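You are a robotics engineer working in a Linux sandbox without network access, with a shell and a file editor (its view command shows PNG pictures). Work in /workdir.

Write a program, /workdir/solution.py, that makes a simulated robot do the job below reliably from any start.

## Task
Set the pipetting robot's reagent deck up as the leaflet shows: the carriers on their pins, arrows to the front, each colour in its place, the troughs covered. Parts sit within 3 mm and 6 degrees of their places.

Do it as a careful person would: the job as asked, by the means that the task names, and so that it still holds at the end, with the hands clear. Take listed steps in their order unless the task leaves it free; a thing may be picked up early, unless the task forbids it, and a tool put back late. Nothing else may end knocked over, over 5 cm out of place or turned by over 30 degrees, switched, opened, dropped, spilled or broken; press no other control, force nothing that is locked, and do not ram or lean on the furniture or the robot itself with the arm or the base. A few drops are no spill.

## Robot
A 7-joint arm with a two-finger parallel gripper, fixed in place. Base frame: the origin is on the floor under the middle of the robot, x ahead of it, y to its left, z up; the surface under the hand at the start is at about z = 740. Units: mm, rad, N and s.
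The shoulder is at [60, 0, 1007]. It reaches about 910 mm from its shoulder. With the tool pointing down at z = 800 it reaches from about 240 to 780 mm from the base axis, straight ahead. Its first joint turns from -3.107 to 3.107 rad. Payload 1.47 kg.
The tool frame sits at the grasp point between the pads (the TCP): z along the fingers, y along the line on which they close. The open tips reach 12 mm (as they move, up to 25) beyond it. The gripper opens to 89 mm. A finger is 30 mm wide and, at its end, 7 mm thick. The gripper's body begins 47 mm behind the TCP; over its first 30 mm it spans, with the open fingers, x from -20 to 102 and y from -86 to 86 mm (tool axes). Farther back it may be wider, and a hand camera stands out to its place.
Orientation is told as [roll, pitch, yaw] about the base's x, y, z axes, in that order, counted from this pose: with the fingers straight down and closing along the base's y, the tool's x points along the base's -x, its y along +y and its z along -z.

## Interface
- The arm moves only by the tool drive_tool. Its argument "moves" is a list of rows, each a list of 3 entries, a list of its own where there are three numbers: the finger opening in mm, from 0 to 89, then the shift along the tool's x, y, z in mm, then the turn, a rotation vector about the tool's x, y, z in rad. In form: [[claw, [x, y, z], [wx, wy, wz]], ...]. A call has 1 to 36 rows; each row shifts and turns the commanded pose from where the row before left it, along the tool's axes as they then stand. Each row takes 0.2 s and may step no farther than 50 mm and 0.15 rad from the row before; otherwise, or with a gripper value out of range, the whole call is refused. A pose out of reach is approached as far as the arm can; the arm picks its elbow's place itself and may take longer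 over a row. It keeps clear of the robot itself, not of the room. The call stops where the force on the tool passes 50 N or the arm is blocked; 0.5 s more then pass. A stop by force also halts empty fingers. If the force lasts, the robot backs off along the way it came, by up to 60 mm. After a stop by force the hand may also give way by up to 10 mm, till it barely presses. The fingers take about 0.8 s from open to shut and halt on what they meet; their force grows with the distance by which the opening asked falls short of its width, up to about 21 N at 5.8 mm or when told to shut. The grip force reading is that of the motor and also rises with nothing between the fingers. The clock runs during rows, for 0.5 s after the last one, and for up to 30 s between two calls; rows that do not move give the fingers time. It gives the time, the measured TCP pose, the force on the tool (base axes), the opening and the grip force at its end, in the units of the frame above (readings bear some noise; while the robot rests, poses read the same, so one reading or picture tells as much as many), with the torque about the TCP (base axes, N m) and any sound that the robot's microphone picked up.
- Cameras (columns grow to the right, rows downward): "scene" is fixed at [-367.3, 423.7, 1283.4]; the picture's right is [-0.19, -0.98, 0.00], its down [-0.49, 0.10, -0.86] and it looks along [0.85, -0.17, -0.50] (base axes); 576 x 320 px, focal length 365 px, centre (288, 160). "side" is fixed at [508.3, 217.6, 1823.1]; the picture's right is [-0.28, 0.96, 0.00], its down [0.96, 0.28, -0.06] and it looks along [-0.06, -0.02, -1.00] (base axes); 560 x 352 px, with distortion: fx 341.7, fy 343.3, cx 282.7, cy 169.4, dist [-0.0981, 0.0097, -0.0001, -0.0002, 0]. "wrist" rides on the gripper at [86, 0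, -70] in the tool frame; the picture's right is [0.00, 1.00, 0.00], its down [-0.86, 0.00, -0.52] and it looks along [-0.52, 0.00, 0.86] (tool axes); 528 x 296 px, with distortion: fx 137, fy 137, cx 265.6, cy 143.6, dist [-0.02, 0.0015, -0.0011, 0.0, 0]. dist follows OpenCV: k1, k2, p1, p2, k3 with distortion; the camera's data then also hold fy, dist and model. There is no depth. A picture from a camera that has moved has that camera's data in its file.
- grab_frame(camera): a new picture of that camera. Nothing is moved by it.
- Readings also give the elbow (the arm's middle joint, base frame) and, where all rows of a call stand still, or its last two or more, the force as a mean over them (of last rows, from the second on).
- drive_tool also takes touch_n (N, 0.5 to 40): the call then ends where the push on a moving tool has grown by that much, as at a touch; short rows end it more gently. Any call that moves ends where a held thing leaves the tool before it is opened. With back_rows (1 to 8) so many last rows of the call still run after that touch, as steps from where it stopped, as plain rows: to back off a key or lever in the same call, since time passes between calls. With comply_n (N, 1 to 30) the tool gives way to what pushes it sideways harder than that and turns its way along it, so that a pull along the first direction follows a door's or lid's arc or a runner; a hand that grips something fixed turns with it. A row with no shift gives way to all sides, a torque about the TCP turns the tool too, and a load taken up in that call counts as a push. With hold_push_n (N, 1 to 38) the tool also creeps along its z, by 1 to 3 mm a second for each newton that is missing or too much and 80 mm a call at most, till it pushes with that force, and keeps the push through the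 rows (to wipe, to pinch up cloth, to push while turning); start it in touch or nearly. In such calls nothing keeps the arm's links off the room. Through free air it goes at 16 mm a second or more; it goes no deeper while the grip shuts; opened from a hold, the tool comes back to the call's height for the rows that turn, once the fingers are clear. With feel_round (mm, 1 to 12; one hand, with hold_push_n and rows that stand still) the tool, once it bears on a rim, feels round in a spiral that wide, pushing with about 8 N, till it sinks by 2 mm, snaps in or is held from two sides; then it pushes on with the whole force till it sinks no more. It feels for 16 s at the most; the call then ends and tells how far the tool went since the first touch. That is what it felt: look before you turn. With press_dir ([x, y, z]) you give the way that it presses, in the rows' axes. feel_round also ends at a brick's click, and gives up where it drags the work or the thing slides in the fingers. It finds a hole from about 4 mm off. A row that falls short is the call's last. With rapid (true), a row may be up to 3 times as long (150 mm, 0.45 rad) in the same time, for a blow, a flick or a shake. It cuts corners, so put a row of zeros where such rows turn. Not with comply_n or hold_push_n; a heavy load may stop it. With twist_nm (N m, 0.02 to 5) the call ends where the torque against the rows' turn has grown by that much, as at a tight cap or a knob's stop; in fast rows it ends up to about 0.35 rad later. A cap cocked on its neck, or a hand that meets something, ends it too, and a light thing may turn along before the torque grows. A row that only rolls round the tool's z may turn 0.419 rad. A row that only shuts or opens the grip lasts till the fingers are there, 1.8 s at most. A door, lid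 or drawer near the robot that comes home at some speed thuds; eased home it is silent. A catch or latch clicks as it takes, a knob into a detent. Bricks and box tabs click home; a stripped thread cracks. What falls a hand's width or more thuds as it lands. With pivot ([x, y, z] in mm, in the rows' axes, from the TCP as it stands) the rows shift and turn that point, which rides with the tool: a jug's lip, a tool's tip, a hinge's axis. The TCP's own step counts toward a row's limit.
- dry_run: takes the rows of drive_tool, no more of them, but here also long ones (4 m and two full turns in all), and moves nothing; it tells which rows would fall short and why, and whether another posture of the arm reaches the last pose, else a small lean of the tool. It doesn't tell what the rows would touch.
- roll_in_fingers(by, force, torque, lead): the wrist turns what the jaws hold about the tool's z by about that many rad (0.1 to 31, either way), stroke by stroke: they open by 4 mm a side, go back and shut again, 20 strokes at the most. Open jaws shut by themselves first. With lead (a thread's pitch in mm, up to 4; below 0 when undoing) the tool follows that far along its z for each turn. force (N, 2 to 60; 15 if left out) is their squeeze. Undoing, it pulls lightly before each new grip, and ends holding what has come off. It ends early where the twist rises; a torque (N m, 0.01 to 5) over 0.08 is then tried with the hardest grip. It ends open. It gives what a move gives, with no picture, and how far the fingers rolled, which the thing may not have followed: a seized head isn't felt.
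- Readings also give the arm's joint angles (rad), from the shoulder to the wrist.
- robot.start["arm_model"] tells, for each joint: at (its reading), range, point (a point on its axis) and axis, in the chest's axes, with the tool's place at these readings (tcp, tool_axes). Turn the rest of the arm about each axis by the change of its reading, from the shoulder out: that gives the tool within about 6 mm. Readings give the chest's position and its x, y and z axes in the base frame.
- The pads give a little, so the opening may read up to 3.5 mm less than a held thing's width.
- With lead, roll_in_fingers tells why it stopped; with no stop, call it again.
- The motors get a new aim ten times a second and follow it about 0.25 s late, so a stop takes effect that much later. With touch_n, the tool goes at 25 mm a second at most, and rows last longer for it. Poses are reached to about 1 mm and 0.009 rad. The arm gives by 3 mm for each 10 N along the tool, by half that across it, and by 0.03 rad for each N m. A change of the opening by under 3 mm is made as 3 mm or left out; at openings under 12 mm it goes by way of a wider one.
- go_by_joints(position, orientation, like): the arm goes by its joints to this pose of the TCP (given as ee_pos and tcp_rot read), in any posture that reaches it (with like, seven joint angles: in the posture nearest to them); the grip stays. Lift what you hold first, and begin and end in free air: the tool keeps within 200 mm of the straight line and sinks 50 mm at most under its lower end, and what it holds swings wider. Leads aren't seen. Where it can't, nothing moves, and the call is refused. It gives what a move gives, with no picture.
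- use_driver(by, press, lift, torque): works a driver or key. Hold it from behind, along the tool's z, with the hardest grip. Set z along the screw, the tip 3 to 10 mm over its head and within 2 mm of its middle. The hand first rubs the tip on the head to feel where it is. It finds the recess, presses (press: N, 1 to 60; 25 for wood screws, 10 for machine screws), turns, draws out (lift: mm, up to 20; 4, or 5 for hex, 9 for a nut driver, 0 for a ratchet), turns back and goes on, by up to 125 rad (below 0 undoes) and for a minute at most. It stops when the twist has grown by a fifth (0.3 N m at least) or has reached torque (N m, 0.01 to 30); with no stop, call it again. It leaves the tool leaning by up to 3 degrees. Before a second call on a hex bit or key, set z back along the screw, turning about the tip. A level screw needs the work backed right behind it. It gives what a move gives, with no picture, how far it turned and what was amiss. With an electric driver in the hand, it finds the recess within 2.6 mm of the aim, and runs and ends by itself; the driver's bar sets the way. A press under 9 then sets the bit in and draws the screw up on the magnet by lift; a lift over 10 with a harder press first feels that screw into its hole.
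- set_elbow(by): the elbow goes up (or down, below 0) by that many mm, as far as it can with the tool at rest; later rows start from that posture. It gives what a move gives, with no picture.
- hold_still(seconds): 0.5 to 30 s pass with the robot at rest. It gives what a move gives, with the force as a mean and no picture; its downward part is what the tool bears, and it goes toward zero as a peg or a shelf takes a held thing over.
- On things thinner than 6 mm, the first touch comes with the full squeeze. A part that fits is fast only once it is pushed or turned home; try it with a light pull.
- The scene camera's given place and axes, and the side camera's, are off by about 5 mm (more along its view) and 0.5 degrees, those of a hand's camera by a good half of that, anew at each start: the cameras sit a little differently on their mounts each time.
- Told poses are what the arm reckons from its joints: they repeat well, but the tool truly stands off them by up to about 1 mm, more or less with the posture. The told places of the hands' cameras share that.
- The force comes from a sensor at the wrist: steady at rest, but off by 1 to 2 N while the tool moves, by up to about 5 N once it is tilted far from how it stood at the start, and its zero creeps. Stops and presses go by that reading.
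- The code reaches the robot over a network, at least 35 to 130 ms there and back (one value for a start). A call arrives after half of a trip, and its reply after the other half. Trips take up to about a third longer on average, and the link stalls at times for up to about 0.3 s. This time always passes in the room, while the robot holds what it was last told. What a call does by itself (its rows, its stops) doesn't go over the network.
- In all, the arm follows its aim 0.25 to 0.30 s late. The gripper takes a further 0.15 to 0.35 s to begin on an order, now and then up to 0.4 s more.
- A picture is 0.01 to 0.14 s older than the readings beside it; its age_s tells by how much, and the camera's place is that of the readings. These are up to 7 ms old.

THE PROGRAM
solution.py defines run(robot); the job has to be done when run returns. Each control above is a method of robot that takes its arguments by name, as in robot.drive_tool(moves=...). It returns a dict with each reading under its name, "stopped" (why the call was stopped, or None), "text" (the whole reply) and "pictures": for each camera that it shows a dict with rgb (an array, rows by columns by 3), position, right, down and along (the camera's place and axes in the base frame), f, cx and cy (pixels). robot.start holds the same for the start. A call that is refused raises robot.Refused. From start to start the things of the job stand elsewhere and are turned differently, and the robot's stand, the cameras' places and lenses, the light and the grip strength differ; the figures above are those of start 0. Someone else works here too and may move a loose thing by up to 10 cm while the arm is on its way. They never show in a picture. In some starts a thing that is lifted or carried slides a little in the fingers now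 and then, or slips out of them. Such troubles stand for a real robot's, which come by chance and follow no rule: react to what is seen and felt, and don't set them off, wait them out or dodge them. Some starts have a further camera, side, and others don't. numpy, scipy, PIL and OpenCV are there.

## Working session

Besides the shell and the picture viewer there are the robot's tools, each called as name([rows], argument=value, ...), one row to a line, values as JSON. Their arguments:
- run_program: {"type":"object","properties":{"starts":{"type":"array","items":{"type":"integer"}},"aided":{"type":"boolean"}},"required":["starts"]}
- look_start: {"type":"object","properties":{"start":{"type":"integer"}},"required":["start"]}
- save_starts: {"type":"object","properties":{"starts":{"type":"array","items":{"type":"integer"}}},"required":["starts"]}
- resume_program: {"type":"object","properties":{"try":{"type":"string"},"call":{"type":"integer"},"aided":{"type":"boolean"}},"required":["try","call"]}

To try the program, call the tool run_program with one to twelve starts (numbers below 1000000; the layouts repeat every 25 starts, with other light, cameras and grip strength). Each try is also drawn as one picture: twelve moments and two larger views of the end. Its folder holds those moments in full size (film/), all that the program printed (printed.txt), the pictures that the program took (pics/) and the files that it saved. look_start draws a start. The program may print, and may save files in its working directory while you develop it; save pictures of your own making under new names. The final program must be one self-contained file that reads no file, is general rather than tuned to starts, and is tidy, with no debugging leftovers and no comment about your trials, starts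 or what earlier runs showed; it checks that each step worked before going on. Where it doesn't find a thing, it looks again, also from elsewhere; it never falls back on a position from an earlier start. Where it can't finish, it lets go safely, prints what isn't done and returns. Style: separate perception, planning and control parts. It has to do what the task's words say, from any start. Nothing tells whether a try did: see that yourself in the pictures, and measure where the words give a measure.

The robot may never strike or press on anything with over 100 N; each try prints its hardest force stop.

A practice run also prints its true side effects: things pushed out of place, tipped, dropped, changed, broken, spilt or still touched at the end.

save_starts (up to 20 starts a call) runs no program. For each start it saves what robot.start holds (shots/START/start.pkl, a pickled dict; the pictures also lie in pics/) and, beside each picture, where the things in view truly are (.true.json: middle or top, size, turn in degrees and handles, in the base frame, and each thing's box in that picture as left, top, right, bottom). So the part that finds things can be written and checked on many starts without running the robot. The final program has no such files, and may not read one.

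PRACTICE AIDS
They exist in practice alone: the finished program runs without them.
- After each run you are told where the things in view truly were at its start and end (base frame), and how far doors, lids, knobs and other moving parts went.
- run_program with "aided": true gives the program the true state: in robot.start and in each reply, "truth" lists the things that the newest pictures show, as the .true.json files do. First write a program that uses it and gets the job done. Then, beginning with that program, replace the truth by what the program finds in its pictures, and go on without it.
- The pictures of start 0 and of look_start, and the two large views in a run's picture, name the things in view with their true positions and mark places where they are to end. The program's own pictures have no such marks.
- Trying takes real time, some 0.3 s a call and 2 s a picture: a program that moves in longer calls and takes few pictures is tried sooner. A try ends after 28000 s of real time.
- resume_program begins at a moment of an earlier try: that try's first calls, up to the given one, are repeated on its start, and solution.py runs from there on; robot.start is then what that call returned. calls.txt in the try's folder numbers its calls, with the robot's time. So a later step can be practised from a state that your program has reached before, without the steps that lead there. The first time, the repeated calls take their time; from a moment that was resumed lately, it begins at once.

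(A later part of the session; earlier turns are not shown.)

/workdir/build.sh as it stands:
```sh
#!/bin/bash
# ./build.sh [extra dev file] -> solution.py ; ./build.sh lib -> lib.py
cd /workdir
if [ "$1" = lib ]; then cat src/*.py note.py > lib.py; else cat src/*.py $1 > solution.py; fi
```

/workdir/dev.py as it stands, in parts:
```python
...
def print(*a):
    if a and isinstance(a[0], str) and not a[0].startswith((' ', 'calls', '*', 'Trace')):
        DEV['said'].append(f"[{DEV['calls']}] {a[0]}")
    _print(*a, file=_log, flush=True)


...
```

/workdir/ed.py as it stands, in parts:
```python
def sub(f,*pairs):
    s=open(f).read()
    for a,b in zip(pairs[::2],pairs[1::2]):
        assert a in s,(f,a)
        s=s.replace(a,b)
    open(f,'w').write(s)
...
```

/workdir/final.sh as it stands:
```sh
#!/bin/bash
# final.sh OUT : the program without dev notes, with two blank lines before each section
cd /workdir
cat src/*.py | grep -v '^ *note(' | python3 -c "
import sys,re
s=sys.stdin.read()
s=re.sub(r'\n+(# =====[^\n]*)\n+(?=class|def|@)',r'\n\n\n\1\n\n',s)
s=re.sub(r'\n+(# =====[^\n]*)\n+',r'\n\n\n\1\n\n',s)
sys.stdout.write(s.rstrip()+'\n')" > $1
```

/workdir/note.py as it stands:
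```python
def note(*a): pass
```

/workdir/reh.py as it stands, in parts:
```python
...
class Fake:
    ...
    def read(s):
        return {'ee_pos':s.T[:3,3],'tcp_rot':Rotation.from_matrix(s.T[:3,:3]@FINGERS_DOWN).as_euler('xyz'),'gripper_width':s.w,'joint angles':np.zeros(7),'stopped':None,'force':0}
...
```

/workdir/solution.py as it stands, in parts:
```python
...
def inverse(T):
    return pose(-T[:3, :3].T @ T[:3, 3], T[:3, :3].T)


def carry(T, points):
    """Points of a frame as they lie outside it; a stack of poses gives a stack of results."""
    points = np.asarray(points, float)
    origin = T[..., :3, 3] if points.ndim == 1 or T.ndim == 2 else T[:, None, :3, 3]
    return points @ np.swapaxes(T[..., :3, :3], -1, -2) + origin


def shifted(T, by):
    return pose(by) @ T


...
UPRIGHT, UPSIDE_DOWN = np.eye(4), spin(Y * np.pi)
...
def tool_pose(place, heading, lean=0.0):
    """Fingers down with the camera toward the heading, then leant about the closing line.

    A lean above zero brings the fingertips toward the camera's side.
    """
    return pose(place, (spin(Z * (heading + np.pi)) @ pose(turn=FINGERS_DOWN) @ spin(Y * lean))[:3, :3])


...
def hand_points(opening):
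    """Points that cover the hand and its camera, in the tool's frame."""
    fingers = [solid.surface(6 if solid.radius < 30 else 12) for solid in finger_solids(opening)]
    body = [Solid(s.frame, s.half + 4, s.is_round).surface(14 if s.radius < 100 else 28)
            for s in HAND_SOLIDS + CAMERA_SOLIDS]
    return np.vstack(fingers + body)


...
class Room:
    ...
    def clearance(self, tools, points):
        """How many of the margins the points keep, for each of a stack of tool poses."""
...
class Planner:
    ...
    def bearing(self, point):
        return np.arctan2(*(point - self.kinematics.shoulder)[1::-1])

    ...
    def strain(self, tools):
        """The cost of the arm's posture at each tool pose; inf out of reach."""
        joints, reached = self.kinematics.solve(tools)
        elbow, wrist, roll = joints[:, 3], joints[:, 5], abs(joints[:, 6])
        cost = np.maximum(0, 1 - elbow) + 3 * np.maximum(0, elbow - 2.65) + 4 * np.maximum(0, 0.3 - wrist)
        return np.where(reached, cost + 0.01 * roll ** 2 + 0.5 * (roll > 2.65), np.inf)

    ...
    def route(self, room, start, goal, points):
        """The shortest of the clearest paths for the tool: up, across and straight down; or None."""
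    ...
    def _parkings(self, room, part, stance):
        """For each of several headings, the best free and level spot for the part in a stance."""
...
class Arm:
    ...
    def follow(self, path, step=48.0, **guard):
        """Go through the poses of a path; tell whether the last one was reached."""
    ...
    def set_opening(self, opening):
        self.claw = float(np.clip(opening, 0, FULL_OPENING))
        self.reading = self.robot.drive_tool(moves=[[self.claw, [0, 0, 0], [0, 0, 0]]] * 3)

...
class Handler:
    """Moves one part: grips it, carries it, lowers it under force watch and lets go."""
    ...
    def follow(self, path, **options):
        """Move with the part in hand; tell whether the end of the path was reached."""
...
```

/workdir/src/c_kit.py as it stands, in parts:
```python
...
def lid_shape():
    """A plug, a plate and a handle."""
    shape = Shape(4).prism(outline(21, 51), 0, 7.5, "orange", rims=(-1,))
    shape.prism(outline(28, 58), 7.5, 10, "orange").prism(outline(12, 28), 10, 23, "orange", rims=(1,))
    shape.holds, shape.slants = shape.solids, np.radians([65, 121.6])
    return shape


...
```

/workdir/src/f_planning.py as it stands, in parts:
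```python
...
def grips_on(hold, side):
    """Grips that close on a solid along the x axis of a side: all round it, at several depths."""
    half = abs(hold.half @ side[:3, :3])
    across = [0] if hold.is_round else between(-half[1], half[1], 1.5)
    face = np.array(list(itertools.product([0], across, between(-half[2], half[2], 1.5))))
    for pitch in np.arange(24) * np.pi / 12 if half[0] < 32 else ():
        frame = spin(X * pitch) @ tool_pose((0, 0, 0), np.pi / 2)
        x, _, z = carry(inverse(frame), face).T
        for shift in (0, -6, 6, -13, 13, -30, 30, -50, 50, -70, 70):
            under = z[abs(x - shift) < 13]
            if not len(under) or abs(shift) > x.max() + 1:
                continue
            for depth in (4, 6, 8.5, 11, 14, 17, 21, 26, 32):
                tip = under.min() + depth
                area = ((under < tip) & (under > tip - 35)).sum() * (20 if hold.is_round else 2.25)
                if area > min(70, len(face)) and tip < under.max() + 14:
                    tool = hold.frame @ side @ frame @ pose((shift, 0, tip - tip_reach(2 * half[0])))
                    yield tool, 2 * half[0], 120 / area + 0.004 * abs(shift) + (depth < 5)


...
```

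```bash
cd /workdir && python3 - <<'E'
from ed import *
sub('src/f_planning.py','if area > min(70, len(face)) and tip','if area > min(70, 28 * half.min()) and tip')
E
./build.sh lib; cat dev.py; cat reh.py | head -120; ls runs | tail -8; cat runs/024_start342/dev.txt | head -70
```

```text
# ---------------------------------------------------------------- dev only
import resource, pickle, time, traceback
np.set_printoptions(precision=2, suppress=True, linewidth=170)
DEV = dict(views=[], events=[], truth={}, calls=0, last=None, said=[], now=[])
KINDS = {'trough carrier': 'trough carrier', 'vial carrier': 'vial carrier', 'tip carrier': 'tip carrier', 'trough': 'reagent trough', 'vial': 'dye vial', 'cup': 'used tip cup', 'rack': 'pipette tip rack'}


def _err(part, T):
    kind = 'trough lid' if part.name.startswith('lid') else KINDS.get(part.name) or KINDS[part.name.split()[-1]]
    c = carry(T, part.shape.middle)
    ts = [t for t in DEV['now'] if t['name'] == kind]
    if not ts:
        return ''
    t = min(ts, key=lambda t: norm(c - t['centre']))
    per = {0: 1e-9, 1: 360, 2: 180}[part.symmetry]
    dy = (np.degrees(np.arctan2(T[1, 0], T[0, 0])) - t['yaw'] + per / 2) % per - per / 2
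    return f"ERR {np.round(c - t['centre'], 1)} yaw {dy:.0f} tilt {np.degrees(tilt(T)):.0f}/{t['tilt']}"


def note(kind, *a):
    ids = lambda views: [getattr(v, 'n', -1) for v in views]
    say = lambda *x: print(f"  [{DEV['calls']}]", *x)
    if kind == 'begin':
        DEV['scout'] = a[0]
    elif kind == 'standing':
        i = np.argmax(a[0] * a[1])
        say('standing', *[round(float(x[i]), 2) for x in a])
    elif kind == 'shows':
        if DEV['last']:
            c, e, n = a[0]
            what, DEV['last'] = DEV['last'], None
            DEV['events'][-1]['shows'] = (c, e, n)
            if not what.startswith('confirm') or e < .33 or c < .45 or n < 20:
                say(what, f"c{c:.2f} e{e:.2f} n{n:.0f}")
    elif kind in ('find', 'confirm', 'in hand'):
        part, T, views = a[:3]
        b = DEV['scout'].bench
        DEV['events'].append(dict(kind=kind, part=b.parts.index(part), T=T, views=ids(views), more=a[3:], poses=[p.pose for p in b.parts], seated=[p.is_seated for p in b.parts]))
        if T is None:
            say(kind, part.name, 'nothing')
        else:
            v = ids(views)
            DEV['last'] = f"{kind} {part.name} v{v if len(v) < 5 else len(v)} @{carry(inverse(b.deck), carry(T, part.shape.middle)).round(0)} {_err(part, T)}" + DEV.pop('home', '')
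            if kind == 'in hand':
                d = inverse(views[0].tool) @ T @ inverse(a[3]) @ views[0].tool
                m = views[0].tool[:3, :3].T @ (carry(T, part.shape.middle) - carry(a[3], part.shape.middle))
                DEV['last'] += f" slid {m.round(1)} {turn_between(np.eye(4), d)[1]:.3f} {a[4].round(1)}"
    elif kind == 'transfer':
        part, p = a[:2]
        say('plan', part.name, 'seat' if p.is_seat else 'PARK', f"w{p.width:.0f} lean {lean_of(p.pick):.2f}->{lean_of(p.target @ p.grip):.2f} tw {a[2]} grip {p.grip[:3, 3].round(0)} cost {p.cost:.2f}")
    elif kind in ('lowered', 'felt', 'pushed', 'landed'):
        say(kind, f"short {a[1]:.1f} f {a[2]['force']} {str(a[2]['stopped'])[:60]}")
    elif kind == 'miss':
        if norm(a[1][:3, 3]) < 30:
            say('miss', a[0].name, a[1][:3, 3].round(1), f"tilt {tilt(a[1]):.3f} yaw {np.arctan2(a[1][1, 0], a[1][0, 0]):.3f}")
    elif kind == 'home':
        DEV['home'] = f" home {a[3](a[1]):.2f} free {a[3](a[2]) if a[2] is not None else 0:.2f}"
    elif kind == 'askew':
        say('ASKEW', a[0].name, a[1], a[2].cost, a[2].target[:3, 3])
    elif kind == 'neighbour':
        say('NEIGHBOUR', a[0].name, round(a[1], 1))


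class Spy:
    def __init__(self, robot):
        self.robot, self.start, self.Refused = robot, robot.start, robot.Refused

    def __getattr__(self, name):
        def call(**k):
            r = getattr(self.robot, name)(**k)
            DEV['calls'] += 1
            if DEV['calls'] > 700:
                raise KeyboardInterrupt
            if name == 'grab_frame':
                DEV['now'] = list(r.get('truth') or [])
            elif r['stopped'] and not ('touch_n' in k and k['moves'][0][0] == 0 and 'as much as' in r['stopped']):
                print(f"  [{DEV['calls']}] STOPPED {name}: {r['stopped'][:70]} | f {r['force']} w {r['gripper_width']} j {r['joint angles']}")
            DEV['t'] = r.get('time_s', DEV.get('t'))
            return r
        return call


_view, _run, _follow = Bench.view, run, Arm.follow


def _spy_view(self, picture, tool, opening):
    v = _view(self, picture, tool, opening)
    v.n = len(DEV['views'])
    DEV['views'].append(dict(pic=dict(picture), T=tool, w=opening, truth=DEV['now'], call=DEV['calls'], j=DEV['scout'].arm.joints))
    return v


def _spy_follow(self, path, *a, **k):
    ok = _follow(self, path, *a, **k)
    if not ok and self.reading['stopped'] is None:
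        print(f"  [{DEV['calls']}] SHORT by {(path[-1] - self.pose)[:3, 3]} {turn_between(self.pose, path[-1])} j {self.joints}")
    return ok


Bench.view, Arm.follow = _spy_view, _spy_follow


_print, _log = print, open('dev.txt', 'w')


def print(*a):
    if a and isinstance(a[0], str) and not a[0].startswith((' ', 'calls', '*', 'Trace')):
        DEV['said'].append(f"[{DEV['calls']}] {a[0]}")
    _print(*a, file=_log, flush=True)


def run(robot):
    t = time.process_time()
    try:
        _run(Spy(robot))
    except BaseException:
        _print(traceback.format_exc()[-900:])
    b = DEV['scout'].bench
    j = np.array([v['j'] for v in DEV['views']])
    _print('; '.join(DEV['said'][-14:]))
    _print(f"rss {resource.getrusage(0).ru_maxrss / 1e3:.0f} calls {DEV['calls']} pics {len(DEV['views'])} cpu {time.process_time() - t:.0f} sim {DEV['t']} j3 {j[:, 2].min():.2f} {j[:, 2].max():.2f}")
    pickle.dump(dict(log=DEV['views'], events=DEV['events'], deck=b.deck, leaflet=b.leaflet, mount=b.mount, white=b.white,
                     start={k: (dict(v) if k == 'pictures' else v) for k, v in dict(robot.start).items()}), open('log.pkl', 'wb'))
"""kinematic rehearsal with perfect perception: python reh.py seed seconds [tumble]"""
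from p1 import *
import types
lib.note=lambda k,*a: None
class Fake:
    Refused=Exception
    def __init__(s,st,b):
        s.b=b;s.K=Kinematics(st);s.w=89.;s.held=None;s.T=tool_pose(carry(b.deck,(0,0,250)),np.arctan2(b.deck[1,3],b.deck[0,3]));s.start=s.read();s.bad={};s.calls=0;s.true={p:p.pose for p in b.parts}
    def read(s):
        return {'ee_pos':s.T[:3,3],'tcp_rot':Rotation.from_matrix(s.T[:3,:3]@FINGERS_DOWN).as_euler('xyz'),'gripper_width':s.w,'joint angles':np.zeros(7),'stopped':None,'force':0}
    def check(s,T,guarded):
        hp=carry(T,FINE(round(s.w)));lo=hp[:,2].min()
        things=[(p.name,[x.moved(s.true[p]) for x in p.shape.solids]) for p in s.b.parts if not(s.held and p is s.held[0])]+[('leaflet',[x.moved(s.b.leaflet) for x in s.b.sheet.solids]),('deck',[x.moved(s.b.deck) for x in s.b.board.solids])]
        groups=[('hand',hp)]+([('load',carry(T@s.held[1],s.held[0].shape.corners))] if s.held and not guarded else [])
        for who,pts in groups:
            for n,so in things:
                for x in so:
                    if norm(x.frame[:3,3]-pts.mean(0))>x.radius+260 : continue
                    near=pts[norm(pts-x.frame[:3,3])<x.radius+10]
                    if not len(near): continue
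                    g=x.gap(near).min()
                    if g<(0.5 if guarded else 2.5 if s.slow else 6):
                        k=(s.job,who,n,'guard' if guarded else 'slow' if s.slow else 'fast');s.bad[k]=min(s.bad.get(k,99),round(float(g),1))
    def drive_tool(s,moves,**k):
        s.calls+=1
        for claw,d,r in moves:
            G=s.T@pose(d,r);n=int(max(norm(np.array(d))/10,norm(np.array(r))/.04))+1;s.slow=norm(np.array(d))<16 and norm(np.array(r))<.03
            if norm(np.array(d))+norm(np.array(r))>0:
                if k.get('touch_n')==3: return s.read()
                for i in range(n): s.check(blend(s.T,G,(i+1)/n),'touch_n' in k)
            s.T=G
            if claw==0 and s.held is None:
                h=s.handler;s.w=h.plan.width;s.held=(h.part,inverse(h.plan.grip))
            elif claw>0:
                if s.held: s.true[s.held[0]]=shifted(s.T@s.held[1],1.5*Z);s.held=None
                s.w=claw
        return s.read()
@cache
def FINE(w): return np.vstack([x.surface(5 if x.radius<30 else 9) for x in finger_solids(w)]+[x.surface(10 if x.radius<100 else 15) for x in HAND_SOLIDS+CAMERA_SOLIDS])
lib.Scout.look=lambda s: types.SimpleNamespace(eye=(s.arm.pose@s.planner.camera)[:3,3],tool=s.arm.pose)
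lib.Scout.check_neighbours=lambda *a: True
lib.Scout.survey=lambda *a,**k: None
def _find(s,part,*a,**k): part.pose=R.true[part];return True
lib.Bench.find=_find;lib.Bench.is_there=lambda *a: True;lib.refine=lambda p,T,*a: T
lib.Bench.in_hand=lambda s,p,e,v: e;lib.Bench.seat_as_seen=lambda s,p,v,h: s.goal(p)
_move=lib.Handler.move
def move(h,v):
    R.handler=h;R.steps+=('S' if h.plan.is_seat else 'P');_move(h,v)
lib.Handler.move=move
seed,secs=int(sys.argv[1]),float(sys.argv[2]);tumble=len(sys.argv)>3;T0=time.time();n=seed
while time.time()-T0<secs and (tumble or n<25):
    rng=np.random.default_rng(n);st,b=true_bench(n%25);what=[]
    for p in (rng.choice(b.parts,4,replace=False) if tumble else ()):
        for _ in range(200):
            k=rng.integers(len(p.stances));at=(rng.uniform(-380,380),rng.uniform(-120,100),0)
            if abs(at[0])<150: continue
            T=pose(carry(b.deck,at),Z*rng.uniform(0,7))@p.stances[k]@pose(-p.shape.middle);T=settle(p.shape,T[None],b.floor)[0]
            pts=carry(T,p.shape.hull)
            if np.ptp(b.floor(pts))<1 and min(x.gap(pts).min() for x in b.loose_solids(p))>6: p.pose=T;what.append(f'{p.name}:{k}');break
    R=Fake(st,b);arm=Arm(R);scout=Scout(arm,b,Planner(Kinematics(st),b,camera_of(st)));log=[];t=time.time()
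    for rnd in range(2):
      for p in scout.planner.order():
        if p.is_seated or not p.can_be_seated: continue
        R.job,R.steps=p.name,'';set_in(scout,p)
        if R.steps!='S' or not p.is_seated: log.append(f'{p.name}={R.steps}'+('' if p.is_seated else ' FAILED'))
    print(n,what,log,f'{time.time()-t:.0f}s','ALL' if all(p.is_seated for p in b.parts) else 'INCOMPLETE',flush=True)
    for k,g in R.bad.items(): print('     ',k,g,flush=True)
    n+=2
022_start317
023_start216
023_start222
023_start301
023_start317
024_start317
024_start342
024_start367
  [3] standing 0.83 0.56 288.0
  [6] standing 0.86 0.58 316.0
  [16] standing 0.88 0.53 71.0
  [36] find tip carrier v14 @[-198.   -0.   17.] ERR [ 0.   0.7 -0.3] yaw 0 tilt 0/0 c0.93 e0.61 n158
  [36] find lid of the white trough v14 @[352.  78.  20.] ERR [0.7 0.3 1. ] yaw -1 tilt 0/0 c0.86 e0.49 n120
  [36] find lid of the brown trough v14 @[369. -22.  19.] ERR [0.8 0.2 0.6] yaw 0 tilt 0/0 c0.84 e0.48 n120
  [36] find red vial v14 @[ -89. -176.   29.] ERR [-0.   0.5  0.1] yaw -0 tilt 0/0 c0.79 e0.51 n62
  [36] find yellow vial v14 @[155. -86.  37.] ERR [-0.3  0.   0.5] yaw 0 tilt 0/0 c0.72 e0.51 n62
  [36] find green vial v14 @[237. -27.  37.] ERR [ 0.5 -0.2  0.6] yaw 0 tilt 0/0 c0.65 e0.44 n64
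  [36] find blue vial v14 @[  77. -158.   29.] ERR [0.5 0.7 0.3] yaw 0 tilt 0/0 c0.77 e0.51 n61
  [36] find tip rack v14 @[296. 257.  24.] ERR [ 0.8 -0.1  1. ] yaw 0 tilt 0/0 c0.79 e0.42 n77
  [36] find trough carrier v14 @[-444.    5.    9.] ERR [ 0.2  0.8 -0.7] yaw -0 tilt 180/180 c0.93 e0.50 n111
  [36] find vial carrier v14 @[-295.   44.   17.] ERR [ 0.6  0.5 -0.3] yaw 0 tilt 0/0 c0.89 e0.67 n136
  [36] find white trough v14 @[175.  70.  28.] ERR [0.2 0.5 0.7] yaw 0 tilt 0/0 c0.89 e0.53 n105
  [36] find brown trough v14 @[280.  72.  28.] ERR [ 0.3 -0.3  0.4] yaw -0 tilt 0/0 c0.82 e0.54 n105
  [36] find used tip cup v14 @[ 272. -171.   31.] ERR [ 0.  -0.4  0.5] yaw 0 tilt 16/15 c0.90 e0.45 n77
  [40] find tip carrier v[16, 17] @[-198.   -0.   17.] ERR [-0.2  0.8 -0.5] yaw -0 tilt 0/0 c0.94 e0.67 n158
  [40] plan tip carrier seat w56 lean 0.00->0.00 tw 0 grip [ 0.  0. 27.] cost 0.30
  [50] in hand tip carrier v[20] @[82.  0. 78.] ERR [-0.3  0.7 -0.4] yaw -0 tilt 0/0 slid [ 0.4  0.  -0.9] -0.001 [6.1 6.1 6.1 6.1 4.3 6.  6.2] c0.88 e0.63 n55
  [51] lowered short 0.3 f [-0.5, -1.1, 1.7] None
  [59] find tip carrier v[21, 22] @[82.  1. 32.] ERR [ 0.3  0.7 -0.2] yaw -0 tilt 0/0 home 8.50 free 8.51 c0.94 e0.62 n186
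  [59] confirm green vial v[21] @[238. -26.  37.] ERR [ 1.  -0.4  0.6] yaw 0 tilt 0/0 c0.57 e0.32 n51
  [59] miss tip carrier [ 0.3  0.6 -0.1] tilt 0.000 yaw 0.002
  [63] find vial carrier v[23, 24] @[-295.   43.   17.] ERR [ 0.   0.4 -0.2] yaw -0 tilt 0/0 c0.87 e0.72 n133
  [63] plan vial carrier seat w34 lean 0.00->0.00 tw 0 grip [ 0.  0. 27.] cost 0.37
  [74] in hand vial carrier v[27] @[-0.  0. 77.] ERR [ 0.1  0.9 -0.4] yaw 0 tilt 0/0 slid [-0.2  0.3 -0.2] -0.000 [6.9 6.9 6.8 6.9 3.8 3.6 6.9] c0.90 e0.66 n40
  [75] lowered short 9.8 f [0.2, -0.4, -1.4] stopped in row 15: the force on the tool changed by as much 
  [76] pushed short 0.3 f [0.3, -0.4, -0.2] stopped in row 5: the force on the tool changed by as much a
  [84] find vial carrier v[28, 29] @[ 0.  0. 33.] ERR [ 0.2 -0.2 -0.2] yaw 0 tilt 0/0 home 7.87 free 7.88 c0.96 e0.60 n159
  [84] miss vial carrier [0.1 0.3 0. ] tilt 0.000 yaw 0.003
  [89] find trough carrier v[30, 31] @[-444.    5.   10.] ERR [-0.1  0.3  0.2] yaw -1 tilt 180/180 c0.85 e0.57 n116
  [89] plan trough carrier PARK w40 lean 0.52->1.05 tw 0 grip [ -0.  28. -12.] cost 5.88
  [94] STOPPED drive_tool: stopped in row 11: the force on the tool changed by as much as was ask | f [1.0, -0.9, 0.7] w 50.0 j [1.899, 0.822, -0.347, 1.541, -0.374, 0.562, 1.332]
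trough carrier: the fingers met something
  [101] find trough carrier v[33, 34] @[-444.    5.   10.] ERR [ 0.1  0.5 -0.1] yaw -1 tilt 180/180 c0.87 e0.58 n116
  [101] plan trough carrier PARK w40 lean 0.52->1.05 tw 0 grip [  0.   2. -19.] cost 6.63
  [112] in hand trough carrier v[37] @[-210.  -60.  139.] ERR [ 0.2 -0.2  0.5] yaw 1 tilt 90/90 slid [0.6 0.  0. ] 0.000 [2.7 2.7 2.1 2.5 2.6 1.8 2.9] c0.90 e0.45 n9
  [113] lowered short -0.1 f [0.8, -2.2, 5.9] None
  [121] find trough carrier v[38, 39] @[-211.  -61.   95.] ERR [ 0.2  0.8 -0.1] yaw -0 tilt 90/90 c0.81 e0.53 n107
  [121] plan trough carrier seat w40 lean 1.05->0.52 tw 0 grip [ -0. -22.  31.] cost 2.27
  [131] in hand trough carrier v[42] @[-83.  -1.  77.] ERR [-0.   0.5 -0.3] yaw 0 tilt 0/1 slid [-0.2 -0.6  0.5] -0.001 [2.5 2.5 1.  2.2 0.7 1.1 2.6] c0.78 e0.40 n14
  [132] lowered short -0.1 f [-0.7, 0.7, 0.6] None
  [141] find trough carrier v[43, 44] @[-82.   0.  32.] ERR [ 0.3 -0.2 -0.2] yaw -0 tilt 0/0 home 7.93 free 7.88 c0.94 e0.57 n185
  [141] miss trough carrier [ 0.1  0.3 -0. ] tilt 0.000 yaw -0.001
  [145] find white trough v[45, 46] @[175.  70.  28.] ERR [0.  0.5 0.2] yaw 0 tilt 0/0 c0.93 e0.61 n91
  [145] plan white trough seat w28 lean 0.00->0.00 tw 0 grip [ 0.  0. 50.] cost 0.38
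  [155] in hand white trough v[49] @[-81. -35.  93.] ERR [0.4 0.3 0. ] yaw 0 tilt 0/0 slid [-0.4 -0.1  0. ] -0.000 [3.7 3.7 3.7 2.5 4.1 3.  3.9] c0.88 e0.40 n26
  [156] lowered short 0.1 f [0.3, -0.3, 1.8] None
  [164] find white trough v[50, 51] @[-82. -35.  48.] ERR [-0.1  0.2 -0.2] yaw 1 tilt 0/0 home 4.53 free 4.76 c0.88 e0.54 n75
  [164] miss white trough [-0.4 -0.   0. ] tilt 0.000 yaw -0.005
  [168] find brown trough v[52, 53] @[280.  71.  28.] ERR [-0.2  0.  -0. ] yaw -0 tilt 0/0 c0.88 e0.61 n97
  [168] plan brown trough seat w28 lean 0.00->0.00 tw 0 grip [ 0.  0. 50.] cost 0.41
  [174] confirm brown trough v[55] @[278.  71.  28.] ERR [ 88.4 -19.1   0. ] yaw -2 tilt 0/0 c0.00 e0.04 n86
brown trough: it is not between the fingers
  [181] find brown trough v[56, 57] @[201.  22.  27.] ERR [-0.3  0.7 -0.5] yaw 0 tilt 0/0 c0.88 e0.56 n88
  [185] find brown trough v[58, 59] @[201.  23.  28.] ERR [0.1 0.8 0. ] yaw 0 tilt 0/0 c0.84 e0.65 n97
  [185] confirm used tip cup v[59] @[ 271. -170.   31.] ERR [-0.2  0.5  0.4] yaw 0 tilt 15/15 c0.84 e0.31 n56
  [185] find used tip cup v[59] @[ 271. -172.   29.] ERR [-1.3 -0.7 -1.6] yaw 0 tilt 0/15 c0.84 e0.23 n72
  [185] plan brown trough seat w28 lean 0.00->0.00 tw 0 grip [ 0.  0. 50.] cost 0.40
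  [195] in hand brown trough v[62] @[-82.  35.  92.] ERR [-0.3  0.1 -0.6] yaw -0 tilt 0/1 slid [-0.5  0.1 -0.4] -0.001 [2.8 2.8 2.8 2.  3.1 2.7 2.9] c0.71 e0.39 n26
  [196] lowered short 0.1 f [-0.4, -1.6, 2.6] None
  [204] find brown trough v[63, 64] @[-82.  36.  47.] ERR [ 0.3 -0.  -0.2] yaw -0 tilt 0/0 home 4.31 free 4.28 c0.90 e0.51 n74
  [204] miss brown trough [-0.1  0.7 -0. ] tilt 0.000 yaw 0.000
  [208] find lid of the white trough v[65, 66] @[352.  78.  19.] ERR [0.1 0.4 0.2] yaw -0 tilt 0/0 c0.93 e0.61 n92
  [208] plan lid of the white trough seat w12 lean 0.00->0.00 tw 0 grip [ 0.  0. 41.] cost 0.91
  [208] plan lid of the white trough seat w12 lean 0.00->0.00 tw 0 grip [ 0.  0. 41.] cost 0.91
  [218] in hand lid of the white trough v[69] @[-82. -35. 115.] ERR [-0.1  0.  -0.1] yaw 0 tilt 0/0 slid [-0.   0.  -0.2] -0.000 [2.6 2.6 2.6 3.1 2.4 2.9 2.6] c0.83 e0.32 n27
  [219] lowered short 0.6 f [-0.3, -0.5, 3.6] None
  [227] find lid of the white trough v[70, 71] @[-82. -35.  71.] ERR [-0.4  0.2 -0.2] yaw 1 tilt 0/0 home 4.71 free 4.75 c0.92 e0.49 n89
  [227] miss lid of the white trough [ 0.1  0.5 -0. ] tilt 0.000 yaw -0.005
```

```bash
cd /workdir && cat > sab.py <<'E'

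# ------------------------------------------- dev only: let parts go in mid air, to practise the recovery
_co = Handler.carry_over
SAB = {'lid of the white trough': 1.7, 'lid of the brown trough': 1.45, 'brown trough': 1.0, 'tip rack': 1.0}
def _sab(self):
    p = self.part
    if p.name in SAB and self.plan.is_seat:
        lean = SAB.pop(p.name)
        spot = next(self.planner._parkings(self.room, p, UPRIGHT))
        c = carry(spot, p.shape.middle)
        points = np.vstack([hand_points(89.), carry(inverse(self.plan.grip), p.shape.corners)])
        opts = [tool_pose(c + Z * h, self.planner.bearing(c) + t, lean) for h in range(60, 200, 15) for t in (0, .5, -.5, 1, -1, 1.5, -1.5)]
        opts = [T for T in opts if self.room.clearance(T[None], points)[0] >= 4 and np.isfinite(self.planner.strain(T[None])[0])]
        path = self.planner.route(self.room, self.arm.aim, opts[0], points) if opts else None
        if path is not None and self.arm.follow(path):
            print('  SAB drop', p.name, lean, opts[0][:3, 3])
            self.arm.set_opening(89); self.arm.set_opening(0)
            self.follow([shifted(self.arm.aim, 5 * Z)])
    return _co(self)
Handler.carry_over = _sab
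E
sed -i 's/> 700:/> 1100:/' dev.py; cat dev.py sab.py > /tmp/ds.py; ./build.sh /tmp/ds.py; python3 -c "import ast;ast.parse(open('solution.py').read())"
```

```text
(no output)
```

run_program(starts=[402,405], aided=true)

```text
start 402: the program ran to its end; ended at 1109 s after 472 calls; force stops 0; side effects: none; picture: runs/025_start402/film.png
truly, at the start (base frame, mm): deck plate middle [421.0, 322.0, 761.0], turned -45.0 degrees; trough carrier middle [180.0, 631.0, 758.0], turned -56.0 degrees; vial carrier middle [226.0, 523.0, 758.0], turned -31.0 degrees; tip carrier middle [281.0, 462.0, 758.0], turned -45.0 degrees; reagent trough middle [598.0, 268.0, 768.0], turned -69.0 degrees; trough lid middle [528.0, 182.0, 759.0], turned -45.0 degrees; reagent trough middle [636.0, 205.0, 768.0], turned -45.0 degrees; trough lid middle [590.0, 146.0, 759.0], turned -112.0 degrees; dye vial middle [540.0, 101.0, 777.0], turned 95.0 degrees; dye vial middle [370.0, 146.0, 769.0], turned 76.0 degrees; dye vial middle [705.0, 40.0, 777.0], turned 53.0 degrees; dye vial middle [532.0, 6.0, 777.0], turned 138.0 degrees; pipette tip rack middle [758.0, 183.0, 768.0], turned 1.0 degrees; used tip cup middle [692.0, 134.0, 775.0], turned -58.0 degrees; deck kit board middle [410.0, 311.0, 752.0], turned -45.0 degrees; deck leaflet middle [648.0, 499.0, 873.0], turned -47.0 degrees
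truly, at the end (base frame, mm): deck plate middle [421.0, 322.0, 761.0], turned -45.0 degrees; trough carrier middle [363.0, 380.0, 773.0], turned -45.0 degrees; vial carrier middle [421.0, 322.0, 773.0], turned -45.0 degrees; tip carrier middle [479.0, 263.0, 773.0], turned -45.0 degrees; reagent trough middle [338.0, 356.0, 788.0], turned -45.0 degrees; trough lid middle [339.0, 356.0, 812.0], turned -45.0 degrees; reagent trough middle [388.0, 405.0, 788.0], turned -45.0 degrees; trough lid middle [389.0, 405.0, 812.0], turned -45.0 degrees; dye vial middle [384.0, 284.0, 797.0], turned 124.0 degrees; dye vial middle [409.0, 310.0, 797.0], turned 88.0 degrees; dye vial middle [435.0, 335.0, 797.0], turned 88.0 degrees; dye vial middle [460.0, 360.0, 797.0], turned -171.0 degrees; pipette tip rack middle [454.0, 239.0, 791.0], turned -45.0 degrees; used tip cup middle [508.0, 292.0, 795.0], turned -35.0 degrees; deck kit board middle [410.0, 311.0, 752.0], turned -45.0 degrees; deck leaflet middle [648.0, 499.0, 873.0], turned -47.0 degrees
[46] tip carrier: the fingers met something; [163] brown trough: it slipped out of the fingers; [208] lid of the white trough: it slipped out of the fingers; [277] lid of the brown trough: it slipped out of the fingers; [436] tip rack: it slipped out of the fingers; [472] The deck is set up.
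rss 549 calls 472 pics 138 cpu 175 sim 1108.5 j3 -0.43 0.41

start 405: the program ran to its end; ended at 1203 s after 478 calls; force stops 0; side effects: none; picture: runs/025_start405/film.png
truly, at the start (base frame, mm): deck plate middle [375.0, 380.0, 761.0], turned -90.0 degrees; trough carrier middle [375.0, 745.0, 758.0], turned -90.0 degrees; vial carrier middle [375.0, 667.0, 758.0], turned -90.0 degrees; tip carrier middle [375.0, 578.0, 758.0], turned -90.0 degrees; reagent trough middle [460.0, 203.0, 768.0], turned -84.0 degrees; trough lid middle [451.0, -26.0, 759.0], turned -104.0 degrees; reagent trough middle [445.0, 145.0, 768.0], turned -90.0 degrees; trough lid middle [315.0, 23.0, 759.0], turned 83.0 degrees; dye vial middle [358.0, 221.0, 777.0], turned 29.0 degrees; dye vial middle [212.0, 363.0, 769.0], turned 173.0 degrees; dye vial middle [389.0, 0.0, 777.0], turned 139.0 degrees; dye vial middle [195.0, 161.0, 769.0], turned 110.0 degrees; pipette tip rack middle [562.0, 93.0, 763.0], turned -139.0 degrees; used tip cup middle [340.0, 81.0, 775.0], turned -156.0 degrees; deck kit board middle [360.0, 380.0, 752.0], turned -90.0 degrees
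truly, at the end (base frame, mm): deck plate middle [375.0, 380.0, 761.0], turned -90.0 degrees; trough carrier middle [375.0, 462.0, 773.0], turned -90.0 degrees; vial carrier middle [375.0, 381.0, 773.0], turned -90.0 degrees; tip carrier middle [375.0, 298.0, 773.0], turned -90.0 degrees; reagent trough middle [340.0, 462.0, 788.0], turned -90.0 degrees; trough lid middle [341.0, 462.0, 812.0], turned -90.0 degrees; reagent trough middle [410.0, 462.0, 788.0], turned -90.0 degrees; trough lid middle [410.0, 462.0, 812.0], turned -90.0 degrees; dye vial middle [322.0, 381.0, 797.0], turned 19.0 degrees; dye vial middle [358.0, 381.0, 797.0], turned 101.0 degrees; dye vial middle [393.0, 381.0, 797.0], turned 134.0 degrees; dye vial middle [429.0, 381.0, 797.0], turned 78.0 degrees; pipette tip rack middle [341.0, 298.0, 791.0], turned 90.0 degrees; used tip cup middle [415.0, 297.0, 795.0], turned -120.0 degrees; deck kit board middle [360.0, 380.0, 752.0], turned -90.0 degrees; deck leaflet middle [633.0, 376.0, 873.0], turned -87.0 degrees
[51] tip carrier: it slipped out of the fingers; [171] brown trough: it slipped out of the fingers; [216] lid of the white trough: it slipped out of the fingers; [260] lid of the brown trough: it slipped out of the fingers; [444] tip rack: it slipped out of the fingers; [478] The deck is set up.
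rss 547 calls 478 pics 137 cpu 210 sim 1203.3 j3 -0.97 0.42
```

```bash
cd /workdir && for r in 402 405; do echo == $r; grep -n -A14 "SAB" runs/025_start$r/dev.txt | cut -c1-190; done; sed -n 17,32p runs/025_start402/dev.txt | cut -c1-220
```

```text
== 402
51:  SAB drop brown trough 1.0 [251.57 428.05 827.92]
52-brown trough: it slipped out of the fingers
53-  [170] find brown trough v[53, 54] @[-216.    7.   27.] ERR [ 0.6 -0.2 -1.2] yaw 0 tilt 0/0 c0.83 e0.68 n80
54-  [170] plan brown trough seat w28 lean 0.00->0.00 tw 0 grip [ 0.  0. 50.] cost 0.52
55-  [180] in hand brown trough v[57] @[-82.  34.  92.] ERR [ 0.5 -0.3 -1.1] yaw -0 tilt 0/0 slid [-0.4 -0.1 -0.5] -0.000 [3.4 3.4 3.3 2.3 2.2 3.5 3.4] c0.77 e0.43 n26
56-  [181] lowered short 12.6 f [-0.7, 0.0, 0.1] stopped in row 14: the force on the tool changed by as much 
57-  [182] pushed short -0.3 f [-0.7, -1.0, 2.4] None
58-  [190] find brown trough v[58, 59] @[-82.  36.  47.] ERR [ 0.6  0.5 -0.6] yaw -0 tilt 0/0 home 4.05 free 4.21 c0.88 e0.48 n74
59-  [190] miss brown trough [-0.2  1.  -0. ] tilt 0.000 yaw -0.000
60-  [194] find lid of the white trough v[60, 61] @[175. -23.  19.] ERR [ 0.4  0.  -0.4] yaw 0 tilt 0/0 c0.94 e0.59 n93
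61-  [194] confirm blue vial v[60] @[ 301. -143.   38.] ERR [0.6 1.3 0.6] yaw -0 tilt 0/0 c0.65 e0.27 n55
62-  [194] find blue vial v[60] @[ 302. -145.   37.] ERR [ 0.5 -0.1 -0.1] yaw 0 tilt 0/0 c0.65 e0.27 n55
63-  [194] plan lid of the white trough seat w12 lean 0.00->0.00 tw 0 grip [ 0.  0. 41.] cost 0.74
64:  SAB drop lid of the white trough 1.7 [251.57 428.05 909.42]
65-lid of the white trough: it slipped out of the fingers
66-  [214] find lid of the white trough v[64, 65] @[-214.   33.   18.] ERR [ 1.1  0.5 -0.7] yaw -3 tilt 122/122 c0.86 e0.53 n98
67-  [218] find lid of the white trough v[66, 67] @[-214.   33.   20.] ERR [1.1 0.6 0.8] yaw -0 tilt 122/122 c0.83 e0.53 n107
68-  [218] plan lid of the white trough PARK w58 lean 0.55->0.44 tw 0 grip [-17.   0.   9.] cost 7.44
69-  [228] in hand lid of the white trough v[70] @[-225.  -60.   65.] ERR [ 0.6 -0.4 -1.8] yaw 1 tilt 65/64 slid [0.1 0.1 1.3] -0.001 [2.2 2.2 2.1 2.3 2.2 2.5 2.2] c0.66 e0.44 n61
70-  [229] lowered short -0.6 f [-1.2, -1.9, 4.4] None
71-  [230] landed short -0.5 f [-0.8, -0.5, 0.4] stopped in row 2: the force on the tool changed by as much a
72-  [238] find lid of the white trough v[71, 72] @[-240.  -51.   19.] ERR [0.8 0.4 0.4] yaw 0 tilt 0/0 c0.91 e0.61 n102
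73-  [238] plan lid of the white trough seat w12 lean 0.00->0.00 tw 0 grip [ 0.  0. 41.] cost 0.74
74-  [248] in hand lid of the white trough v[75] @[-82. -35. 118.] ERR [1.3 0.8 1. ] yaw 0 tilt 0/0 slid [ 0.1  0.  -1.6] -0.000 [3.1 3.1 2.7 3.1 2.6 2.8 2.7] c0.81 e0.38 n27
75-  [249] lowered short 2.1 f [-0.5, -0.3, 1.3] stopped in row 17: the force on the tool changed by as much 
76-  [250] pushed short 2.2 f [-0.2, -0.1, 1.0] stopped in row 3: the force on the tool changed by as much a
77-  [251] pushed short 2.0 f [-2.5, -2.8, 8.7] None
78-  [259] find lid of the white trough v[76, 77] @[-82. -34.  71.] ERR [ 0.3  0.2 -0.6] yaw 0 tilt 0/0 home 4.40 free 4.66 c0.91 e0.46 n89
--
83:  SAB drop lid of the brown trough 1.45 [251.57 428.05 894.42]
84-lid of the brown trough: it slipped out of the fingers
85-  [283] find lid of the brown trough v[82, 83] @[-267.  -27.   18.] ERR [ 0.4  0.1 -0.7] yaw 0 tilt 0/0 c0.90 e0.61 n97
86-  [283] plan lid of the brown trough seat w12 lean 0.00->0.00 tw 0 grip [ 0.  0. 41.] cost 0.73
87-  [293] in hand lid of the brown trough v[86] @[-83.  35. 117.] ERR [ 0.5 -0.  -0.9] yaw 0 tilt 0/0 slid [-0.2  0.  -0.1] -0.000 [3.7 3.7 3.1 3.3 4.2 3.9 3.8] c0.82 e0.48 n27
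88-  [294] lowered short -0.0 f [-1.0, 0.0, 2.4] None
89-  [302] find lid of the brown trough v[87, 88] @[-82.  36.  71.] ERR [ 0.   0.6 -0.6] yaw 0 tilt 0/0 home 5.06 free 5.15 c0.94 e0.52 n89
90-  [302] miss lid of the brown trough [ 0.   1.4 -0. ] tilt 0.000 yaw 0.002
91-  [306] find red vial v[89, 90] @[240. -72.  37.] ERR [-0.3  0.1 -0.3] yaw 0 tilt 0/0 c0.69 e0.56 n59
92-  [306] plan red vial seat w18 lean 0.00->0.00 tw 0 grip [ 0.  0. 51.] cost 0.34
93-  [316] in hand red vial v[93] @[ -1. -54. 103.] ERR [ 0.4  0.2 -1. ] yaw 0 tilt 0/1 slid [-0.  -0.  -0.6] 0.000 [2.9 2.9 2.7 2.1 1.9 2.1 2.9] c0.78 e0.44 n20
94-  [317] lowered short -0.3 f [-0.8, -0.3, 2.3] None
95-  [325] find red vial v[94, 95] @[  0. -53.  57.] ERR [-0.3 -0.2 -0.1] yaw -0 tilt 0/0 home 2.27 free 2.52 c0.69 e0.43 n48
96-  [325] miss red vial [ 0.5  0.5 -0. ] tilt 0.000 yaw 0.000
97-  [329] find yellow vial v[96, 97] @[  88. -160.   28.] ERR [ 0.3  0.7 -0.6] yaw 0 tilt 0/0 c0.81 e0.61 n57
--
124:  SAB drop tip rack 1.0 [219.76 438.68 830.92]
125-tip rack: it slipped out of the fingers
126-  [443] find tip rack v[128, 129] @[-243.  -23.   30.] ERR [ 0.3 -0.1 -1. ] yaw -0 tilt 0/0 c0.58 e0.41 n34
127-  [443] plan tip rack seat w44 lean 0.00->0.00 tw 0 grip [ 0.  0. 47.] cost 0.50
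128-  [453] in hand tip rack v[132] @[ 82. -35.  96.] ERR [-0.1 -0.8 -0.4] yaw -0 tilt 0/0 slid [-0.2 -0.1 -0.4] 0.000 [1.6 1.6 1.4 1.6 1.6 1.2 1.7] c0.74 e0.17 n83
129-  [454] lowered short 13.8 f [-1.0, -0.7, 0.5] stopped in row 14: the force on the tool changed by as much 
130-  [455] pushed short 13.8 f [-1.0, -0.7, 0.5] stopped in row 3: the force on the tool changed by as much a
131-  [456] pushed short 13.0 f [-1.2, -0.5, -0.4] stopped in row 3: the force on the tool changed by as much a
132-  [457] felt short -0.0 f [0.5, -0.9, 8.3] None
133-  [459] SHORT by [1.92 1.34 5.1 ] [-0. -0.  0.] j [ 0.8   0.09 -0.26  2.24  0.03  0.81 -0.25]
134-  [465] find tip rack v[133, 134] @[ 82. -35.  50.] ERR [ 0.5  0.3 -0.6] yaw -0 tilt 0/0 home 2.50 free 2.47 c0.79 e0.44 n42
135-  [465] miss tip rack [-0.  -0.8 -0. ] tilt 0.000 yaw -0.003
136-  [471] find tip rack v[135, 136, 137] @[ 82. -35.  51.] ERR [ 0.8  0.2 -0.6] yaw -0 tilt 0/0 home 2.28 free 2.36 c0.79 e0.42 n38
137-  [471] miss tip rack [ 0.2 -0.7  0. ] tilt 0.000 yaw -0.001
138-  [471] find used tip cup v[135, 136, 137] @[82. 40. 55.] ERR [ 0.   0.2 -0.6] yaw -0 tilt 0/0 home 3.08 free 3.18 c0.78 e0.45 n61
== 405
49:  SAB drop brown trough 1.0 [314.29 575.95 828.66]
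50-brown trough: it slipped out of the fingers
51-  [178] find brown trough v[54, 55] @[-228.  -19.   28.] ERR [-0.5  1.3  0.4] yaw -0 tilt 0/0 c0.79 e0.68 n91
52-  [178] plan brown trough seat w28 lean 0.00->0.00 tw 0 grip [ 0.  0. 50.] cost 0.41
53-  [188] in hand brown trough v[58] @[-82.  35.  92.] ERR [-0.3  0.4  1.1] yaw 0 tilt 0/0 slid [-0.1 -0.2 -0.5] -0.000 [3.8 3.8 3.7 2.3 3.5 3.8 3.8] c0.74 e0.50 n26
54-  [189] lowered short 0.6 f [-0.6, -0.2, 3.4] None
55-  [197] find brown trough v[59, 60] @[-82.  35.  47.] ERR [-0.7  1.4  0.1] yaw 0 tilt 0/0 home 3.80 free 3.84 c0.85 e0.47 n74
56-  [197] miss brown trough [-0.3 -0.1 -0. ] tilt 0.000 yaw 0.001
57-  [202] find lid of the white trough v[61, 62] @[406.  76.  19.] ERR [0.3 0.7 0.4] yaw -0 tilt 0/0 c0.94 e0.53 n89
58-  [202] plan lid of the white trough seat w28 lean 0.00->0.00 tw 0 grip [ 0.  0. 41.] cost 1.57
59-  [202] plan lid of the white trough seat w28 lean 0.00->0.00 tw 0 grip [ 0.  0. 41.] cost 1.57
60-  [208] confirm lid of the white trough v[64] @[406.  77.  18.] ERR [0.6 0.9 0.1] yaw -0 tilt 0/0 c0.79 e0.31 n62
61-  [208] find lid of the white trough v[64] @[407.  76.  18.] ERR [ 0.4  0.4 -0.3] yaw -0 tilt 0/0 c0.85 e0.32 n62
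62:  SAB drop lid of the white trough 1.7 [314.29 575.95 910.16]
63-lid of the white trough: it slipped out of the fingers
64-  [222] find lid of the white trough v[65, 66] @[-231.  -85.   19.] ERR [-0.9  0.6  0.2] yaw -0 tilt 0/0 c0.95 e0.61 n93
65-  [222] plan lid of the white trough seat w12 lean 0.00->0.00 tw 0 grip [ 0.  0. 41.] cost 0.71
66-  [232] in hand lid of the white trough v[69] @[-82. -36. 117.] ERR [-0.7  0.8 -0.3] yaw 0 tilt 0/1 slid [-1.  -0.1 -0.7] 0.000 [2.8 2.8 2.8 2.6 2.7 2.9 3. ] c0.76 e0.40 n27
67-  [233] lowered short 0.3 f [-0.2, 0.5, 2.4] None
68-  [241] find lid of the white trough v[70, 71] @[-82. -34.  71.] ERR [-1.   1.1  0.2] yaw -0 tilt 0/0 home 5.71 free 5.71 c0.93 e0.58 n93
69-  [241] miss lid of the white trough [-0.1  0.6 -0. ] tilt 0.000 yaw -0.003
70-  [246] find lid of the brown trough v[72, 73] @[357. -60.  18.] ERR [-0.1  0.5 -0.3] yaw 1 tilt 0/0 c0.91 e0.58 n97
71-  [246] plan lid of the brown trough seat w12 lean 0.00->0.00 tw 0 grip [ 0.  0. 41.] cost 1.89
72-  [246] plan lid of the brown trough seat w12 lean 0.26->0.26 tw 0 grip [ 0.  7. 41.] cost 1.63
73:  SAB drop lid of the brown trough 1.45 [314.29 575.95 895.16]
74-lid of the brown trough: it slipped out of the fingers
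75-  [266] find lid of the brown trough v[76, 77] @[-246. -100.   22.] ERR [-0.7  0.4  0.2] yaw -26 tilt 89/90 c0.88 e0.46 n108
76-  [266] plan lid of the brown trough PARK w58 lean 0.25->0.17 tw 0 grip [-13.   0.  12.] cost 6.62
77-  [276] in hand lid of the brown trough v[80] @[225.  30.  68.] ERR [ 0.7 -0.4 -1. ] yaw -0 tilt 65/66 slid [-0.1  0.  -0.5] -0.000 [3.1 3.1 3.  3.6 2.8 3.4 3.1] c0.66 e0.56 n61
78-  [277] lowered short -1.4 f [-0.1, 0.2, 0.3] None
79-  [278] landed short -1.5 f [-0.3, 0.3, 0.9] stopped in row 3: the force on the tool changed by as much a
80-  [286] find lid of the brown trough v[81, 82] @[209.  22.  18.] ERR [0.1 0.7 0.1] yaw -0 tilt 0/0 c0.92 e0.61 n93
81-  [286] plan lid of the brown trough seat w12 lean 0.00->0.00 tw 0 grip [ 0.  0. 41.] cost 0.85
82-  [286] plan lid of the brown trough seat w12 lean 0.00->0.00 tw 0 grip [ 0.  0. 41.] cost 0.85
83-  [296] in hand lid of the brown trough v[85] @[-82.  35. 116.] ERR [-0.5  0.5  0.3] yaw 0 tilt 0/1 slid [-0.4 -0.1 -0. ] 0.000 [2.9 2.9 2.7 3.  3.2 2.5 3. ] c0.79 e0.41 n27
84-  [297] lowered short 0.6 f [0.0, 0.0, 2.2] None
85-  [306] find lid of the brown trough v[86, 87] @[-82.  35.  72.] ERR [-0.2  1.1  0.2] yaw -0 tilt 0/0 home 5.84 free 5.82 c0.96 e0.58 n93
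86-  [306] miss lid of the brown trough [-0.   0.4  0. ] tilt 0.000 yaw -0.003
87-  [310] find red vial v[88, 89] @[159. -17.  37.] ERR [-0.   1.   0.4] yaw -0 tilt 0/0 c0.69 e0.59 n60
--
125:  SAB drop tip rack 1.0 [404.78 171.06 831.66]
126-tip rack: it slipped out of the fingers
127-  [451] find tip rack v[127, 128] @[190.  79.  30.] ERR [ 0.2  0.7 -0.2] yaw 0 tilt 0/0 c0.73 e0.41 n55
128-  [451] plan tip rack seat w44 lean 0.00->0.00 tw 0 grip [ 0.  0. 47.] cost 0.50
129-  [455] confirm tip rack v[129] @[191.  79.  30.] ERR [-0.2  0.3 -0. ] yaw 0 tilt 0/0 c0.81 e0.33 n48
130-  [461] in hand tip rack v[131] @[ 82. -35.  96.] ERR [-0.9  0.4  0.7] yaw 0 tilt 0/0 slid [-0.9  0.1 -0.1] -0.000 [2.  2.  1.6 1.7 1.1 2.  2.2] c0.73 e0.23 n83
131-  [462] lowered short 0.2 f [0.2, 0.0, 2.3] None
132-  [470] find tip rack v[132, 133] @[ 82. -34.  50.] ERR [-0.   0.7  0.1] yaw 0 tilt 0/0 home 2.32 free 2.46 c0.79 e0.37 n49
133-  [470] miss tip rack [ 0.3  0.4 -0.1] tilt 0.000 yaw 0.001
134-  [477] find tip rack v[134, 135, 136] @[ 82. -34.  50.] ERR [0.1 0.5 0.1] yaw 0 tilt 0/0 home 1.98 free 1.96 c0.77 e0.38 n35
135-  [477] miss tip rack [ 0.5  0.5 -0. ] tilt 0.000 yaw 0.001
136-  [477] find used tip cup v[134, 135, 136] @[83. 40. 55.] ERR [-0.   1.   0.2] yaw 0 tilt 0/0 home 3.25 free 3.37 c0.76 e0.50 n61
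137-  [477] miss used tip cup [1.1 0.3 0. ] tilt 0.000 yaw -0.000
138-  [477] find blue vial v[134, 135, 136] @[-1. 55. 57.] ERR [0.3 0.8 0.6] yaw 0 tilt 0/0 home 2.68 free 2.83 c0.68 e0.51 n49
139-  [477] miss blue vial [-0.7  0.8 -0. ] tilt 0.000 yaw 0.000
  [40] find tip carrier v[16, 17] @[-198.   -0.   17.] ERR [ 0.1 -0.1 -1.1] yaw 0 tilt 0/0 c0.94 e0.67 n158
  [40] plan tip carrier seat w56 lean 0.00->0.00 tw 0 grip [ 0.  0. 27.] cost 0.33
  [45] STOPPED drive_tool: stopped in row 13: the force on the tool changed by as much as was ask | f [-0.7, -0.7, 0.7] w 66.1 j [1.211, 0.405, -0.091, 2.07, 0.061, 0.668, 0.291]
tip carrier: the fingers met something
  [52] find tip carrier v[19, 20] @[-169.  -53.   17.] ERR [ 0.5 -0.  -0.7] yaw -0 tilt 0/0 c0.91 e0.63 n161
  [56] find tip carrier v[21, 22] @[-169.  -53.   17.] ERR [ 0.4  0.  -0.6] yaw -0 tilt 0/0 c0.94 e0.68 n158
  [56] plan tip carrier seat w56 lean 0.00->0.00 tw 0 grip [ 0.  0. 30.] cost 2.02
  [56] plan tip carrier seat w56 lean 0.00->0.00 tw 0 grip [ 0.  0. 30.] cost 2.02
  [66] in hand tip carrier v[25] @[81.  0. 78.] ERR [ 0.9  0.4 -0.3] yaw -0 tilt 0/0 slid [-0.4 -0.2 -0.3] -0.003 [5.2 5.2 5.1 5.3 4.  2.4 5.3] c0.78 e0.63 n55
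  [67] lowered short 0.1 f [-1.2, -1.1, 0.5] None
  [75] find tip carrier v[26, 27] @[82.  0. 32.] ERR [ 0.4  0.2 -0.6] yaw 0 tilt 0/0 home 8.82 free 8.85 c0.93 e0.64 n186
  [75] miss tip carrier [-0.1  0.4 -0.1] tilt 0.000 yaw 0.005
  [79] find vial carrier v[28, 29] @[-280.    4.   18.] ERR [ 0.1 -0.3 -0.4] yaw -0 tilt 0/0 c0.81 e0.66 n159
  [79] plan vial carrier seat w34 lean 0.00->0.00 tw 0 grip [ 0.  0. 27.] cost 0.37
  [89] in hand vial carrier v[32] @[-0.  0. 79.] ERR [ 0.3 -0.  -0.2] yaw -0 tilt 0/0 slid [-0.6  0.1 -0.6] -0.002 [5.9 5.9 6.  5.8 6.  6.2 6.1] c0.85 e0.66 n35
  [90] lowered short 0.6 f [0.2, 0.0, 2.6] None
```

```bash
cd /workdir && sed -i 's/np.radians(\[65, 121.6\])/np.radians([65, 121.6, 90])/' src/c_kit.py && ./build.sh lib && export OMP_NUM_THREADS=1 OPENBLAS_NUM_THREADS=1 && (timeout 560 python3 reh.py 100 400 t > o1.txt 2>&1 & timeout 560 python3 reh.py 103 400 t > o2.txt 2>&1; wait); cat o1.txt o2.txt | cut -c1-330
```

```text
100 ['green vial:0', 'vial carrier:1', 'tip rack:1', 'red vial:2'] ['vial carrier=PS', 'red vial=PPS', 'tip rack=PS'] 137s ALL
      ('red vial', 'hand', 'deck', 'guard') 0.3
102 ['vial carrier:3', 'red vial:1', 'lid of the brown trough:1', 'brown trough:3'] ['vial carrier=PS', 'brown trough=PPS'] 143s ALL
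104 ['yellow vial:2', 'brown trough:2', 'red vial:1', 'green vial:1'] ['brown trough=PPS', 'red vial=PS', 'yellow vial=PS'] 183s ALL
      ('yellow vial', 'hand', 'deck', 'guard') 0.5
103 ['tip carrier:1', 'white trough:0', 'lid of the white trough:2', 'trough carrier:1'] ['trough carrier=PS', 'tip carrier=PS', 'lid of the white trough=PS'] 216s ALL
105 ['tip rack:2', 'red vial:1', 'tip carrier:2', 'used tip cup:1'] ['tip carrier=PS', 'red vial=PS'] 191s ALL
```

```bash
cd /workdir && ./final.sh solution.py && cp solution.py solution_final_a.py && python3 -m pyflakes solution.py 2>&1 | head; awk 'length>120' solution.py; wc -l solution.py; grep -n "note\|truth\|open(\|pickle\|start [0-9]" solution.py; python3 -c "
import solution; print('ok')"
```

```text
python3.13: No module named pyflakes
1832 solution.py
575:    def is_open(self):
1003:        """Search for a part near a point, or all over the bench, and note its pose if it is found."""
ok
```

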